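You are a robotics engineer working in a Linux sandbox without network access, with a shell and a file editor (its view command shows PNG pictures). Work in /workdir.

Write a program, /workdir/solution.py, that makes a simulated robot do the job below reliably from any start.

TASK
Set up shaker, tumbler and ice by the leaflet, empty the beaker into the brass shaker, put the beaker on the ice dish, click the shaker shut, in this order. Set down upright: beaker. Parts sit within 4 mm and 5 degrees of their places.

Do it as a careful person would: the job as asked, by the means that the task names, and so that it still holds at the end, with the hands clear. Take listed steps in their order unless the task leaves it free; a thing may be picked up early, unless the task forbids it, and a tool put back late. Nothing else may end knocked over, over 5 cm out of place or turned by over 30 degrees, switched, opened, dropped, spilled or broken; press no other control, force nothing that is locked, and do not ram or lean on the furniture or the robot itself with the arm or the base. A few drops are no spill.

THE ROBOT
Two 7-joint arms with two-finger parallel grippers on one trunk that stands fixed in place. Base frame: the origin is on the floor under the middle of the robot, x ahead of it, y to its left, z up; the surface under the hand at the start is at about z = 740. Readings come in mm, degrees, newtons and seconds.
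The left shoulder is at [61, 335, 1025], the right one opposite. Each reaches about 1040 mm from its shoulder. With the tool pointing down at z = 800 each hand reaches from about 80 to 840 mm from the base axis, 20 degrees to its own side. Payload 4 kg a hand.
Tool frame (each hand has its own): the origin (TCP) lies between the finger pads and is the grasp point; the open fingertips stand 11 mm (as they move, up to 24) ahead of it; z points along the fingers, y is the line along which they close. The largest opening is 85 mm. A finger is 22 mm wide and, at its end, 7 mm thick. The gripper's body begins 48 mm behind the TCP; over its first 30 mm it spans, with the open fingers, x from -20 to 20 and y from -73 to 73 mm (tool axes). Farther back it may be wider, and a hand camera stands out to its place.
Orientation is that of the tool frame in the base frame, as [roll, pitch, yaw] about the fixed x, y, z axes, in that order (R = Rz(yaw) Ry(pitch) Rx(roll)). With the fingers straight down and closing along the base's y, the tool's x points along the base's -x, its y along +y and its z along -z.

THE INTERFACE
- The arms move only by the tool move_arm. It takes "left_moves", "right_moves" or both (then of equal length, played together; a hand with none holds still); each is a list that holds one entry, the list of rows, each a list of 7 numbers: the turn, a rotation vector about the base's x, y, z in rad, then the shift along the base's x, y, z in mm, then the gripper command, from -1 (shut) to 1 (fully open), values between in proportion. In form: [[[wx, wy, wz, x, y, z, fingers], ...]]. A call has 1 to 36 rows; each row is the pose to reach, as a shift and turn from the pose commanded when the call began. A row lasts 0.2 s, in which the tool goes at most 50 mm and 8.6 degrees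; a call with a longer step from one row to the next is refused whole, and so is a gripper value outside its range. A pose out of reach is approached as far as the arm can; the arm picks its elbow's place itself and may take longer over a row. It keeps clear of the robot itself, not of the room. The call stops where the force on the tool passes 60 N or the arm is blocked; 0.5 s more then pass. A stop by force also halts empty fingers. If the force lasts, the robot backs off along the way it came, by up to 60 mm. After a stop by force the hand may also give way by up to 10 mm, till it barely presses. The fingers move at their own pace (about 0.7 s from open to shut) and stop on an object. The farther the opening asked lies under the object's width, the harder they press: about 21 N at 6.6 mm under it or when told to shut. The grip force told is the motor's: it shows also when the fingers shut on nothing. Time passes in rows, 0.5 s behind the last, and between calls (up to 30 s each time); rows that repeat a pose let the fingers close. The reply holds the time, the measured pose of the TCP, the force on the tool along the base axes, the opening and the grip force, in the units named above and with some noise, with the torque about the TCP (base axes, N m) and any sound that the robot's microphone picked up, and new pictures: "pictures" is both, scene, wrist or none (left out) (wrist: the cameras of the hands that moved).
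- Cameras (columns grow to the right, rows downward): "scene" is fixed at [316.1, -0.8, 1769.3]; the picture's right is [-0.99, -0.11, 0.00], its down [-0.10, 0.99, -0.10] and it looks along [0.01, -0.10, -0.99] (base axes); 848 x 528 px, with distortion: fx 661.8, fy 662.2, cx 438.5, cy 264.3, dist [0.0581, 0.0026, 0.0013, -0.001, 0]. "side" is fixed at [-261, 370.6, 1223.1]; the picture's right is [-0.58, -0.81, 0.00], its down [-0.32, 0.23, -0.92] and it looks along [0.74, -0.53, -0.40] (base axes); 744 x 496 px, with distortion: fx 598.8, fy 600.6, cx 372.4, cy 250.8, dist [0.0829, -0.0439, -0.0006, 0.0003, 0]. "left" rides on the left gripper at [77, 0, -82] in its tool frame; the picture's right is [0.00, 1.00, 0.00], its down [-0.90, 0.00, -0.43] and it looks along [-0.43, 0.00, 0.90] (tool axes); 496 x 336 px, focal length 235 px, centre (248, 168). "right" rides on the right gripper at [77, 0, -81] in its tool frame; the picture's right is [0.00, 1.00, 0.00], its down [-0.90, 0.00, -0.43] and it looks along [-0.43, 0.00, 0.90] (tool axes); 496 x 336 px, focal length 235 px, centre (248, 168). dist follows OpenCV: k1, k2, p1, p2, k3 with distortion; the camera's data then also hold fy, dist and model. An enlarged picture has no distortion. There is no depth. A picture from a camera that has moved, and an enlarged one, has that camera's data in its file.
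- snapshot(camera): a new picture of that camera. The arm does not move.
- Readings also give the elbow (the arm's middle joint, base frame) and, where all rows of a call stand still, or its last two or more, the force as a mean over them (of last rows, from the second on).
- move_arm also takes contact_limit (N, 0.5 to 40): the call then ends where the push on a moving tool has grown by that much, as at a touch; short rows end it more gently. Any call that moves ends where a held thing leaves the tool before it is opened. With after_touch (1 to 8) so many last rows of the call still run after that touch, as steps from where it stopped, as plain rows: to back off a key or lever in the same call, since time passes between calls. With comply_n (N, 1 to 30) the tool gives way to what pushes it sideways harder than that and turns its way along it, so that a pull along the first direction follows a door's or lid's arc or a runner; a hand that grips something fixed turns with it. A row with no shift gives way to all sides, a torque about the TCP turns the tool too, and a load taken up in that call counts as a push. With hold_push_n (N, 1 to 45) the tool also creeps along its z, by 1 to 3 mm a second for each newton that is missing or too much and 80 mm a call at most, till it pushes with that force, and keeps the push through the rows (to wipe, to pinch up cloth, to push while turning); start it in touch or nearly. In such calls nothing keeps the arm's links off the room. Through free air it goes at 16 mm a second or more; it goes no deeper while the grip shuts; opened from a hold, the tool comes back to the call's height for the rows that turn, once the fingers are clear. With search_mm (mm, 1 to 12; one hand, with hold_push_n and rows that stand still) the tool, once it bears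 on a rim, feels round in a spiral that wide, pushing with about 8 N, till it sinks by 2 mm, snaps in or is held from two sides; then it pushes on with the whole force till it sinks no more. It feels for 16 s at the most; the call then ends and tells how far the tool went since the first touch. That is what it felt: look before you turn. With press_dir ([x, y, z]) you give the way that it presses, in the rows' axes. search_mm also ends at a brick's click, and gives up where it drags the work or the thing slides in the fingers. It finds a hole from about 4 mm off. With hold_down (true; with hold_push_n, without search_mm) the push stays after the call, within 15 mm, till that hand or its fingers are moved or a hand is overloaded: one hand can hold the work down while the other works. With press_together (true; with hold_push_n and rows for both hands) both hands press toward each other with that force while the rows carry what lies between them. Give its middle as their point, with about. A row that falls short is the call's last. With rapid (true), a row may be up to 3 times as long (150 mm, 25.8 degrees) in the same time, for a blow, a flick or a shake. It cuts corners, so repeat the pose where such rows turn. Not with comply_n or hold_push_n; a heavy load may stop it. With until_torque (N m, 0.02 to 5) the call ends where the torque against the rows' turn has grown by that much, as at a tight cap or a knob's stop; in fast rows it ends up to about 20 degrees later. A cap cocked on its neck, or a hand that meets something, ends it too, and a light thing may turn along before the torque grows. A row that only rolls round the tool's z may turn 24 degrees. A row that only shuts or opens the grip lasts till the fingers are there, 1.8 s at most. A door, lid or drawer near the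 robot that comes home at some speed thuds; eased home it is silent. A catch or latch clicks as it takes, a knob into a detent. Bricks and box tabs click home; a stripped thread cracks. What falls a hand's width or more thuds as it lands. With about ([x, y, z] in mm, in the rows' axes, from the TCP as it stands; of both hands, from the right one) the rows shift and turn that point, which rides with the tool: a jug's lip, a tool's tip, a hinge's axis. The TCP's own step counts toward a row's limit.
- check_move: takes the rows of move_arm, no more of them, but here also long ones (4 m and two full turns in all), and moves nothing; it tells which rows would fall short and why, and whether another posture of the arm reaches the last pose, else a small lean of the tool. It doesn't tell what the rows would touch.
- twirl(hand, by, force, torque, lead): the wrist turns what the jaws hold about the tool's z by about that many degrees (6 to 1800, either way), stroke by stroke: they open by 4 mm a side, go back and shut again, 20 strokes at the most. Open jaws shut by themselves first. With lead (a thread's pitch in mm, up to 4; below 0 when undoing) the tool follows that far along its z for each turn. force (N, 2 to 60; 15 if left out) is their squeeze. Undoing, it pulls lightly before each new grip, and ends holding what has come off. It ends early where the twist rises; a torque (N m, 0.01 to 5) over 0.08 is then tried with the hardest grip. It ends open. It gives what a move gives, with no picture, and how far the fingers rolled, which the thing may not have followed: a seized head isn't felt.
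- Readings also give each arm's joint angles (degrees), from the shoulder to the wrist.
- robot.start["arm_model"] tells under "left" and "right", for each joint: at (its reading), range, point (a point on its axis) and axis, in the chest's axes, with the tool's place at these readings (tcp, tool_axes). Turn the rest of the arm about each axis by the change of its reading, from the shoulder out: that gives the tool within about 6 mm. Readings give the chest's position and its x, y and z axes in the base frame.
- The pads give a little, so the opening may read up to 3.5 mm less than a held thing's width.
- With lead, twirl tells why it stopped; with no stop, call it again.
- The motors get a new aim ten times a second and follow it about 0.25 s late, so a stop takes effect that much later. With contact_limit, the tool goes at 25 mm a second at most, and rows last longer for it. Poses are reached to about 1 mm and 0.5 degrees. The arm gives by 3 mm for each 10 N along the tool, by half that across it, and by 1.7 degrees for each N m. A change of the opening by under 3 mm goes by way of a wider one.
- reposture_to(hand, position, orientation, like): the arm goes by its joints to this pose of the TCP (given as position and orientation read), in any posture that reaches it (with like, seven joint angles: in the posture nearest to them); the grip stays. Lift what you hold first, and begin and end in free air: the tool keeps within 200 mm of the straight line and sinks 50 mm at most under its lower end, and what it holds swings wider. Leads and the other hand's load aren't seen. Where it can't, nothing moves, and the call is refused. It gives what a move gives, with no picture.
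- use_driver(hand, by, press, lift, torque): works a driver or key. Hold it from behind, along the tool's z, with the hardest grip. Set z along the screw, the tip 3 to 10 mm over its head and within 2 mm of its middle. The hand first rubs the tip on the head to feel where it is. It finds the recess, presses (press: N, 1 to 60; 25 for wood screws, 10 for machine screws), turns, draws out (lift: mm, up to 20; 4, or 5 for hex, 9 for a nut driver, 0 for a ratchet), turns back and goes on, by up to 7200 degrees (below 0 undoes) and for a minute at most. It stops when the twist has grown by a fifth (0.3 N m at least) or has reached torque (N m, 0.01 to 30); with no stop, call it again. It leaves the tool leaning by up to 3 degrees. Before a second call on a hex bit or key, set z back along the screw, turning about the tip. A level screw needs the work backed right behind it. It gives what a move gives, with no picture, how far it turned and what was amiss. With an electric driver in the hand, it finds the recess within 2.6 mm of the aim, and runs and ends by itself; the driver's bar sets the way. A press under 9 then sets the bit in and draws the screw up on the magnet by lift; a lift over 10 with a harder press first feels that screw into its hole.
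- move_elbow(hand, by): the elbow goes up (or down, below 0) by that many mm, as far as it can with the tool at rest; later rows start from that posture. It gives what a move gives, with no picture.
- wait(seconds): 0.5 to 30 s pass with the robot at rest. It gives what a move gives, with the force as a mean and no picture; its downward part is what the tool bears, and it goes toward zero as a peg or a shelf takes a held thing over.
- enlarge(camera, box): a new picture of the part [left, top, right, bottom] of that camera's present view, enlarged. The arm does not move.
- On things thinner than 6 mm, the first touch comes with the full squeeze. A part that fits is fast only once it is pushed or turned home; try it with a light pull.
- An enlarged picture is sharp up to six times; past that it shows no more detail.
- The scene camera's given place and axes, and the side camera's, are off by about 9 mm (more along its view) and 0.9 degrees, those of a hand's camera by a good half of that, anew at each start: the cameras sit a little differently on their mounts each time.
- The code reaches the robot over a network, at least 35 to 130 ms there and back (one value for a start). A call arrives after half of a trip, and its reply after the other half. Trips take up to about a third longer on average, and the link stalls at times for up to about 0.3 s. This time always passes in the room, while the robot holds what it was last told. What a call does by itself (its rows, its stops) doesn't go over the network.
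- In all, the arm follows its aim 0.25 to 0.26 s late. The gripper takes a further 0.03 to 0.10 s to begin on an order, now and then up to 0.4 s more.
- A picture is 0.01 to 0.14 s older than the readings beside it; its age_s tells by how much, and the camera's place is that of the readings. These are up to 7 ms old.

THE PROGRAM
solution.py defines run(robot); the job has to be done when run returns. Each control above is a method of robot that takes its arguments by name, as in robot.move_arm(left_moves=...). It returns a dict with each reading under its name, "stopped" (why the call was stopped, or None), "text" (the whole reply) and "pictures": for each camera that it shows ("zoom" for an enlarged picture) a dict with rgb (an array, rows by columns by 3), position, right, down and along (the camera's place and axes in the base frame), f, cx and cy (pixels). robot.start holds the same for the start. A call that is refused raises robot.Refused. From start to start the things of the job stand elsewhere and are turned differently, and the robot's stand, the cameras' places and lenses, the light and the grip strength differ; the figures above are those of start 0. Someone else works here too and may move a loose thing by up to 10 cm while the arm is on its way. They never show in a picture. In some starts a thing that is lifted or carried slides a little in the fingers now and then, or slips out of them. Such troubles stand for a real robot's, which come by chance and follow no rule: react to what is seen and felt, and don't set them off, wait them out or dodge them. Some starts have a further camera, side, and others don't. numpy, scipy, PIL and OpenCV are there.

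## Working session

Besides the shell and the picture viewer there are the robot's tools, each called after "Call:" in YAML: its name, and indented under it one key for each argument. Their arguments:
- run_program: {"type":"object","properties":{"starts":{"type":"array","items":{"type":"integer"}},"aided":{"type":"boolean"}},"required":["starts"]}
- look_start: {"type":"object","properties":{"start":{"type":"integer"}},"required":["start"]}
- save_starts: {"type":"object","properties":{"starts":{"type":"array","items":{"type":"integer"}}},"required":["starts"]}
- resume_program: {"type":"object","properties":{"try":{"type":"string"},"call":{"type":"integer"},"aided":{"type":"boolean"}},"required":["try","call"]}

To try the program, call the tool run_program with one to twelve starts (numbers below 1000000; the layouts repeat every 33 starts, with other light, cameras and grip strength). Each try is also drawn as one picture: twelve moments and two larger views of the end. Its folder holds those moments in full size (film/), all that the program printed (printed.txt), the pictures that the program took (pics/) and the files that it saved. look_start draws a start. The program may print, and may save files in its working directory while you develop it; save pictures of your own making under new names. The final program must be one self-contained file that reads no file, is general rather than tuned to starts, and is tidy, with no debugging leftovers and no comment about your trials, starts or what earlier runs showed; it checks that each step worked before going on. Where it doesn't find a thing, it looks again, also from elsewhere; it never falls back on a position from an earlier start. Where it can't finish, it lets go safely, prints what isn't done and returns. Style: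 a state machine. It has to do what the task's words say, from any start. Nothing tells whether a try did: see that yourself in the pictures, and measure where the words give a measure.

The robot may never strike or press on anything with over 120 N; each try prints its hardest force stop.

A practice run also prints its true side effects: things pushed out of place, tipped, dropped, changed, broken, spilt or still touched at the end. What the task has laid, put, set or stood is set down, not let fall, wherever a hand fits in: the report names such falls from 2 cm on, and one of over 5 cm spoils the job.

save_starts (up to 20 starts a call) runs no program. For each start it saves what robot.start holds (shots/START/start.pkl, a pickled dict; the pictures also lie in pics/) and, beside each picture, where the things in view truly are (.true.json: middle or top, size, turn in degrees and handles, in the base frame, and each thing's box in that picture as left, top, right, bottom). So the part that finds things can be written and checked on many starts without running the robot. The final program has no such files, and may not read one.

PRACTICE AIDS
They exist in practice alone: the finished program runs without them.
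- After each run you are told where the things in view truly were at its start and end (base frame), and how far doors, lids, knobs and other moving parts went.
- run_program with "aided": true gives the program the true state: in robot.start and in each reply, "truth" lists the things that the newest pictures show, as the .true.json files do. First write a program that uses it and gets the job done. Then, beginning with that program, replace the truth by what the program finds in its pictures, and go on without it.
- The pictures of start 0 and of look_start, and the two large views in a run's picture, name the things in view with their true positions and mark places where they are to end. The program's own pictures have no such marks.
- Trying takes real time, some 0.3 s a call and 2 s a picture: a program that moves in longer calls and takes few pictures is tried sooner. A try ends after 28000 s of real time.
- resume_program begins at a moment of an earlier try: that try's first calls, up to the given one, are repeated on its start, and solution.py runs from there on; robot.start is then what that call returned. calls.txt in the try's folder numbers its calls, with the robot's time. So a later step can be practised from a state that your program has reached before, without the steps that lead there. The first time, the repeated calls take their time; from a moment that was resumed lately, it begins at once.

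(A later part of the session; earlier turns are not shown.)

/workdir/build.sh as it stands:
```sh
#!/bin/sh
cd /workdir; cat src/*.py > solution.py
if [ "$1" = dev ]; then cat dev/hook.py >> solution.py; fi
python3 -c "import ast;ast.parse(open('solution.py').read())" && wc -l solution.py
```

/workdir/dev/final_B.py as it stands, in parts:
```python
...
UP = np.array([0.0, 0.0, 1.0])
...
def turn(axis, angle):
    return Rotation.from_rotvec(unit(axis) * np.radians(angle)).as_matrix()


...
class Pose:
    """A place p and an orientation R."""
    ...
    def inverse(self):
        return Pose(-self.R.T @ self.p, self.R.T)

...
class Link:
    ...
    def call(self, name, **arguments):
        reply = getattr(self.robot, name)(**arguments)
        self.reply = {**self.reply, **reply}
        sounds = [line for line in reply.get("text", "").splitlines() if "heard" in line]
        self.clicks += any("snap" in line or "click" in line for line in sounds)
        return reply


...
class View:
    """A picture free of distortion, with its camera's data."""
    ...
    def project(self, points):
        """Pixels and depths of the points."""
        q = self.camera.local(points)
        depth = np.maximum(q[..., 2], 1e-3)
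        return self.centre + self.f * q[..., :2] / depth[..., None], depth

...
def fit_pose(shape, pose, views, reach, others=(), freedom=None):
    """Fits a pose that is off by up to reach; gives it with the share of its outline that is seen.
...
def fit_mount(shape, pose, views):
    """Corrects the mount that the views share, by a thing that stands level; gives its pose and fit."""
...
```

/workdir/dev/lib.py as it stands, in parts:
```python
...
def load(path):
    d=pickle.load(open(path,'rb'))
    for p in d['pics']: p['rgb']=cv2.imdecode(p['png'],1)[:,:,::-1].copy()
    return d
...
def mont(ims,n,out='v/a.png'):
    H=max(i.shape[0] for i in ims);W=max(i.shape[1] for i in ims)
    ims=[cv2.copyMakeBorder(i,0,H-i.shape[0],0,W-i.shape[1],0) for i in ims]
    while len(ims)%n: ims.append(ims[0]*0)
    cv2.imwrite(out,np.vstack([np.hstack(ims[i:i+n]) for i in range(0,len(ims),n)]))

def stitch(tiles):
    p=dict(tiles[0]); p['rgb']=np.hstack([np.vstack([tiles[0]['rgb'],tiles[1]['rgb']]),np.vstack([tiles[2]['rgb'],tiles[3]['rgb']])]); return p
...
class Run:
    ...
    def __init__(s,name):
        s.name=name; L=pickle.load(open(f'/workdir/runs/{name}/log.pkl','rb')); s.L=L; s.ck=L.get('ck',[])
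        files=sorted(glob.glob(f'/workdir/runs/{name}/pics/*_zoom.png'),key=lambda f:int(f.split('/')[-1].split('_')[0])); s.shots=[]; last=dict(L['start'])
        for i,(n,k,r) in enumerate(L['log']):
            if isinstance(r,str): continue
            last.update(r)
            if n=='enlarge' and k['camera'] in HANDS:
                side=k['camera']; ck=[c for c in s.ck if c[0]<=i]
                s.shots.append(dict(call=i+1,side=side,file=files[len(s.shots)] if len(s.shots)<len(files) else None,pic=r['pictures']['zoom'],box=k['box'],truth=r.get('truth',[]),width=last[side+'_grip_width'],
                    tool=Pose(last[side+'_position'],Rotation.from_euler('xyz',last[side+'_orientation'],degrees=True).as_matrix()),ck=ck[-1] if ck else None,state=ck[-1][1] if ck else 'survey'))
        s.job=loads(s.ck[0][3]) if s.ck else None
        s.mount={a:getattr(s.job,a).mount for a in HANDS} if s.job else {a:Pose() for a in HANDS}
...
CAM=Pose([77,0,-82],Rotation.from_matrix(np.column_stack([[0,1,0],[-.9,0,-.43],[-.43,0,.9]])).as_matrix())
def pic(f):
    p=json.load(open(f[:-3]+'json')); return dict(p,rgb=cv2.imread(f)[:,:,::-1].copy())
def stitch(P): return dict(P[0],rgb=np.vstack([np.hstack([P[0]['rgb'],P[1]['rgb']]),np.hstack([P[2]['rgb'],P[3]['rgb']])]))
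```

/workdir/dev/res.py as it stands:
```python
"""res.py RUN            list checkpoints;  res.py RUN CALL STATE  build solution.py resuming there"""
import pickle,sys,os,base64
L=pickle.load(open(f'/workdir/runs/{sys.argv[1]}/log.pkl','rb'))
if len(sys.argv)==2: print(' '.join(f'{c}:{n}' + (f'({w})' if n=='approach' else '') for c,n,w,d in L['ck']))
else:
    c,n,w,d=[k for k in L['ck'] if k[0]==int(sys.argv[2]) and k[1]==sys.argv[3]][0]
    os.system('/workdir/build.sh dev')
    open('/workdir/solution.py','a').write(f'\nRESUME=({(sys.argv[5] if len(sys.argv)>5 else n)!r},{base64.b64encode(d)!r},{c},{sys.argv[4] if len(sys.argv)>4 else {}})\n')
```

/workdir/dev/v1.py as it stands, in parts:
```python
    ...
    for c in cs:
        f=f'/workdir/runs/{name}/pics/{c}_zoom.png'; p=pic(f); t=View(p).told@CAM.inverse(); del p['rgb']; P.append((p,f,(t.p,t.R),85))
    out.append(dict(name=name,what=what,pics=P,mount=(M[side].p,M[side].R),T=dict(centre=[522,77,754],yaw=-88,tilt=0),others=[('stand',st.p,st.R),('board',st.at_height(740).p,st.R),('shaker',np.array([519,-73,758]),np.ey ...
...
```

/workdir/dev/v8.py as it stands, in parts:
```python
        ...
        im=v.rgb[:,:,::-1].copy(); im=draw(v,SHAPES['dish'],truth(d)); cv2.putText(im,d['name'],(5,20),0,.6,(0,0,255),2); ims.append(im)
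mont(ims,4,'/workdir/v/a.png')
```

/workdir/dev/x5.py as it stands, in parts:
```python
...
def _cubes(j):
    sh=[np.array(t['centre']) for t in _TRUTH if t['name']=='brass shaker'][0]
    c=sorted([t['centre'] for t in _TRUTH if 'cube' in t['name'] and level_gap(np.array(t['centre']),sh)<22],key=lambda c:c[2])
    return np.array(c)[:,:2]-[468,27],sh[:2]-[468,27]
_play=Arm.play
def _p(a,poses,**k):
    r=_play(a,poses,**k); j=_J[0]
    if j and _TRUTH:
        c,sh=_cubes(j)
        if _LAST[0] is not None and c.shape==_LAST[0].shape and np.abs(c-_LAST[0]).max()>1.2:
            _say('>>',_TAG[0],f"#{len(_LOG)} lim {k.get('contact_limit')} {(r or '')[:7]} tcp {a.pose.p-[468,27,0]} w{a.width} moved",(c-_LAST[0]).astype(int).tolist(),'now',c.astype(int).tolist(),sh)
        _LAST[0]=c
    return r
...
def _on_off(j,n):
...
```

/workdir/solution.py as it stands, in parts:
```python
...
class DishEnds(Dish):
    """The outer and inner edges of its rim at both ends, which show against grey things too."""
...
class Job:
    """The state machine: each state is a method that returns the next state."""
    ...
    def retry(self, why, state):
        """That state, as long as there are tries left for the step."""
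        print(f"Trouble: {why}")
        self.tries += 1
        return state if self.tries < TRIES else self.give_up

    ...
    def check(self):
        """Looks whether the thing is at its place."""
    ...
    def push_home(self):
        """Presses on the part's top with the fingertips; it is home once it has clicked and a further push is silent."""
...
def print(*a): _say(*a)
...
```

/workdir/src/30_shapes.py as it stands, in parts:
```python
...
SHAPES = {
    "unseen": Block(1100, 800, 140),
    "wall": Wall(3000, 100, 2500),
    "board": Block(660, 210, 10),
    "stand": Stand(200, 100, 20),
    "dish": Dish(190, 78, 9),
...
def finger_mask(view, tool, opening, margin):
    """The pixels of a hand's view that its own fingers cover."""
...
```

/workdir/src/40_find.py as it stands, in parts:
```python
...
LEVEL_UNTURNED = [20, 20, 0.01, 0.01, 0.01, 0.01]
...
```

```bash
cd /workdir && python dev/res.py 062_start410 309 carry {} exp && cat dev/x5.py >> solution.py && cat >> solution.py <<'E'
def _exp2(j):
    _J[0]=j; state=j.carry
    while not (state==j.carry and j.name=='cap'):
        try: state=state()
        except Trouble as t: state=j.retry(t,j.recover)
    _on_off(j,14)
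    _TAG[0]='check'; j.check()
    for k in range(6): _TAG[0]=f'cap push {k}'; j.push_home()
    return None
Job.exp=_exp2
E
cat > dev/w2.py <<'E'
import pickle,numpy as np,sys
L=pickle.load(open(f'/workdir/runs/{sys.argv[1]}/log.pkl','rb')); last=None; out=[]; o=None
for i,(n,k,x) in enumerate(L['log']):
    if isinstance(x,dict) and x.get('truth'):
        T=x['truth']; sh=[t['centre'] for t in T if t['name']=='brass shaker']
        if o is None: o=np.array(sh[0][:2])
        c=sorted([t['centre'] for t in T if 'cube' in t['name'] and np.hypot(*(t['centre'][:2]-o))<25],key=lambda c:c[2])
        s=(np.array(sh+c)[:,:2]-o).astype(int).tolist(); st=[q for q in L['ck'] if q[0]<=i]
        if s!=last: out.append(f'#{i+1}:{st[-1][1][:5] if st else ""}:{k.get("contact_limit","")}{s}'.replace(' ','').replace('],[','|').replace('[[','(').replace(']]',')')); last=s
print(len(out)); print(' '.join(out[:70]))
E
```

```text
2423 solution.py
```

Call:
resume_program:
  try: "062_start410"
  call: 309
  aided: true

```text
start 410: the program ran to its end; ended at 473 s after 3 calls; force stops 0; side effects: cobbler lid is still touched; picture: runs/065_start410/film.png
truly, at the start (base frame, mm): brass shaker middle [601.0, 79.0, 804.0], turned -105.0 degrees; low tumbler middle [624.0, -134.0, 776.0], turned -147.0 degrees; big ice cube middle [404.0, 273.0, 768.0], turned 0.0 degrees; big ice cube middle [406.0, 224.0, 772.0], turned 6.0 degrees; big ice cube middle [405.0, 146.0, 768.0], turned -1.0 degrees; beaker middle [614.0, 257.0, 796.0], turned 45.0 degrees; ice dish middle [431.0, 214.0, 754.0], turned -173.0 degrees; strainer insert middle [523.0, -387.0, 754.0], turned 140.0 degrees; domed shaker lid middle [379.0, -307.0, 779.0], turned 41.0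 degrees; shaker cap middle [546.0, -261.0, 762.0], turned 131.0 degrees; slate stand middle [468.0, -20.0, 760.0], turned -90.0 degrees; shaker board middle [468.0, -20.0, 745.0], turned -90.0 degrees; leaflet middle [783.0, -60.0, 873.0], turned -89.0 degrees
truly, at the end (base frame, mm): brass shaker middle [468.0, 26.0, 817.0], turned 179.0 degrees; low tumbler middle [469.0, -75.0, 794.0], turned -162.0 degrees; big ice cube middle [468.0, -75.0, 784.0], turned 3.0 degrees; beaker middle [430.0, 212.0, 810.0], turned 8.0 degrees; ice dish middle [431.0, 211.0, 754.0], turned -172.0 degrees; strainer insert middle [468.0, 27.0, 884.0], turned 136.0 degrees; domed shaker lid middle [468.0, 27.0, 951.0], turned 41.0 degrees; shaker cap middle [546.0, -261.0, 762.0], turned 131.0 degrees; slate stand middle [468.0, -20.0, 760.0], turned -90.0 degrees; shaker board middle [468.0, -20.0, 745.0], turned -90.0 degrees; leaflet middle [783.0, -60.0, 873.0], turned -89.0 degrees
Traceback (most recent call last):
  File "solution.py", line 2417, in real 6 mem 98
```

```bash
cd /workdir && python dev/w2.py 065_start410; grep -E "^>>|Trouble" runs/065_start410/log.txt | sed 's/  */ /g' | cut -c1-190; grep -E " down " runs/065_start410/log.txt | sed 's/  */ /g' | cut -c1-60 | paste - - -
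```

```text
1
#310:carry:(0,0)
```

```bash
cd /workdir && python dev/res.py 062_start410 | tr ' ' '\n' | tail -32 | head -16 | tr '\n' ' '; sed -i 's/    return np.array(c)\[:,:2\]-\[468,27\],sh/    return np.array(c).reshape(-1,3)[:,:2]-[468,27],sh/; s/and np.abs(c-_LAST\[0\]).max()>1.2/and len(c) and np.abs(c-_LAST[0]).max()>1.2/' dev/x5.py; cat >> dev/x5.py <<'E'
def _exp2(j):
    _J[0]=j; state=j.choose
    while not (state==j.carry and j.name=='cap'):
        try: state=state()
        except Trouble as t: state=j.retry(t,j.recover)
    _on_off(j,14)
    _TAG[0]='check'; j.check()
    for k in range(6): _TAG[0]=f'cap push {k}'; j.push_home()
    return None
Job.exp=_exp2
E
```

```text
236:approach(beaker) 241:grasp 245:pour 261:carry 268:let_down 271:release 273:check 279:choose 279:approach(strainer) 282:grasp 286:carry 291:let_down 294:release 296:check 302:choose 302:approach(lid) 
```

```bash
cd /workdir && python dev/res.py 062_start410 279 choose {} exp && cat dev/x5.py >> solution.py
```

```text
2423 solution.py
```

Call:
resume_program:
  try: "062_start410"
  call: 279
  aided: true

```text
start 410: the program ran to its end; ended at 914 s after 318 calls; force stops 0; side effects: none; picture: runs/066_start410/film.png
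truly, at the start (base frame, mm): brass shaker middle [601.0, 79.0, 804.0], turned -105.0 degrees; low tumbler middle [624.0, -134.0, 776.0], turned -147.0 degrees; big ice cube middle [404.0, 273.0, 768.0], turned 0.0 degrees; big ice cube middle [406.0, 224.0, 772.0], turned 6.0 degrees; big ice cube middle [405.0, 146.0, 768.0], turned -1.0 degrees; beaker middle [614.0, 257.0, 796.0], turned 45.0 degrees; ice dish middle [431.0, 214.0, 754.0], turned -173.0 degrees; strainer insert middle [523.0, -387.0, 754.0], turned 140.0 degrees; domed shaker lid middle [379.0, -307.0, 779.0], turned 41.0 degrees; shaker cap middle [546.0, -261.0, 762.0], turned 131.0 degrees; slate stand middle [468.0, -20.0, 760.0], turned -90.0 degrees; shaker board middle [468.0, -20.0, 745.0], turned -90.0 degrees; leaflet middle [783.0, -60.0, 873.0], turned -89.0 degrees
truly, at the end (base frame, mm): brass shaker middle [469.0, 27.0, 817.0], turned 179.0 degrees; low tumbler middle [469.0, -75.0, 794.0], turned -162.0 degrees; big ice cube middle [472.0, 25.0, 817.0], turned 0.0 degrees; big ice cube middle [470.0, 28.0, 780.0], turned 0.0 degrees; big ice cube middle [468.0, -75.0, 784.0], turned 3.0 degrees; beaker middle [430.0, 212.0, 810.0], turned 8.0 degrees; ice dish middle [432.0, 211.0, 754.0], turned -172.0 degrees; strainer insert middle [469.0, 27.0, 882.0], turned 139.0 degrees; domed shaker lid middle [469.0, 27.0, 896.0], turned 40.0 degrees; shaker cap middle [469.0, 27.0, 919.0], turned 132.0 degrees; slate stand middle [468.0, -20.0, 760.0], turned -90.0 degrees; shaker board middle [468.0, -20.0, 745.0], turned -90.0 degrees; leaflet middle [783.0, -60.0, 873.0], turned -89.0 degrees
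Trouble: the fingers do not hold the cap as they should real 535 mem 185
```

```bash
cd /workdir && python dev/w2.py 066_start410; grep -E "^>>|Trouble" runs/066_start410/log.txt | sed 's/  */ /g' | cut -c1-190; grep -E " down " runs/066_start410/log.txt | sed 's/  */ /g' | cut -c1-50 | paste - - -
```

```text
31
#280:appro:(0,0|0,2|2,-1) #332:check:23(0,1|1,2|2,0) #333:check:(0,1|0,2|2,0) #380:grasp:14(0,1|1,2|2,-1) #393:grasp:(0,1|0,2|2,0) #394:grasp:14(0,1|0,2|2,-1) #402:let_d:2.5(0,1|0,2|2,0) #407:grasp:(1,0|1,2|3,-1) #408:grasp:14(0,1|1,2|3,-1) #416:let_d:2.5(0,0|1,2|3,-1) #417:relea:(0,1|1,2|3,-1) #430:let_d:2.5(0,0|1,2|3,-1) #444:let_d:2.5(0,1|1,2|3,-1) #449:grasp:(1,0|1,2|4,-1) #450:grasp:14(0,0|1,2|3,-1) #477:grasp:(1,0|1,2|4,-1) #478:grasp:14(0,0|1,2|3,-1) #491:grasp:(1,0|2,2|4,-1) #492:grasp:14(0,0|1,2|3,-1) #505:grasp:(1,0|2,1|4,-1) #506:grasp:14(0,0|2,1|4,-1) #514:let_d:2.5(0,0|1,1|3,-1) #519:grasp:(1,0|2,1|4,-2) #520:grasp:14(0,0|2,1|4,-2) #528:let_d:2.5(0,0|1,1|3,-2) #533:grasp:(0,0|2,1|4,-2) #534:grasp:14(0,0|2,1|3,-2) #542:let_d:2.5(0,0|1,1|3,-2) #571:check:23(1,0|2,1|3,-1) #581:check:23(1,1|2,1|4,-1) #586:check:23(1,1|2,2|4,-1)
Trouble: the fingers do not hold the cap as they should
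 #294 down [ 0.1 -0.4 -0.3] head 105 miss 0 [0.8 0	 #317 down [-0.5 0.6 6.8] head 15 miss 0 [ 0.1 -2.	 #374 down [-0.2 0.6 1.5] head 75 miss 0 [-0.7 -0.
 #388 down [-0.4 -0.1 1.8] head 75 miss 0 [0.9 0.2	 #402 down [0.2 0.7 1.4] head 76 miss 0 [-0.9 -1.6	 #416 down [-0.2 -0.3 1.4] head 76 miss 0 [ 0.7 -0
 #430 down [-0.5 0.2 1.8] head 76 miss 0 [0. 0.4 0	 #444 down [-0.6 0.1 1.2] head 76 miss 0 [-0.5 -0.	 #458 down [-0.2 0.3 1.2] head 76 miss 0 [-0.8 0.2
 #472 down [ 0.1 -0.4 1.5] head 76 miss 0 [-1.1 0.	 #486 down [-0.9 0.5 1.2] head 76 miss 0 [ 0.4 -0.	 #500 down [-0. -0. 1.5] head 75 miss 0 [ 0.2 -0.2
 #514 down [-0.4 0.2 1.5] head 75 miss 0 [-0.2 0.9	 #528 down [-0.3 -0.5 1.4] head 75 miss 0 [-0.2 0.	 #542 down [-0.4 -0.6 1.2] head 75 miss 0 [0. 0. 0
 #556 down [-0. 0.3 1.5] head 75 miss 0 [-1.2 -0.2		
```

```bash
cd /workdir/dev && cat > w3.py <<'E'
from lib import *
name='058_start410'; F=sorted(glob.glob(f'/workdir/runs/{name}/pics/*_zoom.png')); M={}
for side,A in (('right',F[:24]),('left',F[24:48])):
    m=Pose(); V=[]
    for i in range(0,24,4):
        v=View(stitch([pic(f) for f in A[i:i+4]]),m); v.hidden=finger_mask(v,v.told@CAM.inverse(),85,7); V.append(v)
    st,sc=fit_mount(SHAPES['stand'],Pose([468,-20,750],turn(UP,90)),V); M[side]=m
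ims=[]
for c,side in ((221,'left'),(281,'left'),(282,'left'),(311,'right'),(312,'right')):
    v=View(pic(f'/workdir/runs/{name}/pics/{c}_zoom.png'),M[side])
    sh,s=fit_pose(SHAPES['shaker'],Pose([468.5,27,757.8]),[v],3,freedom=LEVEL_UNTURNED); print(c,sh.p,round(s,2))
    X,Y=np.meshgrid(np.arange(-45,45,.2),np.arange(45,-45,-.2)); u=v.project(np.dstack([X+sh.p[0],Y+sh.p[1],X*0+834]))[0].astype(np.float32)
    im=cv2.remap(v.rgb[:,:,::-1],u,None,cv2.INTER_CUBIC); im=(255*(im/255.)**.6).astype(np.uint8)
    for (dx,dy),col in (((0,0),(0,255,0)),((-4,5),(255,255,0))):
        a=np.array([45+dx,45-dy]); cv2.rectangle(im,tuple(int(q) for q in (a-18.5)*5),tuple(int(q) for q in (a+18.5)*5),col,1)
    cv2.putText(im,str(c),(5,20),0,.7,(0,255,0),2); ims.append(im)
mont(ims,5,'/workdir/v/a.png')
E
python w3.py
```

```text
221 [467.77  26.86 757.8 ] 0.69
281 [463.04  25.75 757.8 ] 0.28
282 [463.4   25.97 757.8 ] 0.28
311 [469.67  26.99 757.8 ] 0.34
312 [469.1   27.52 757.8 ] 0.44
```

View /workdir/v/a.png

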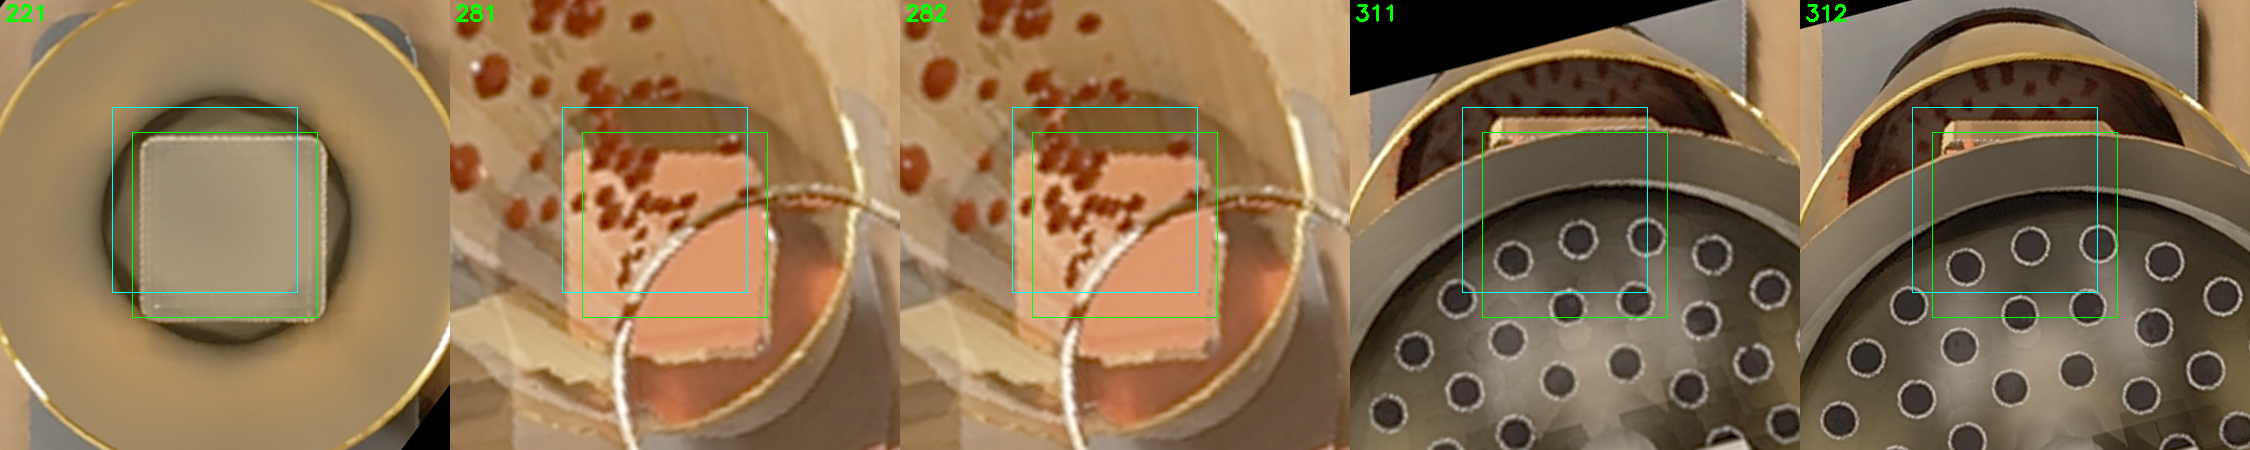

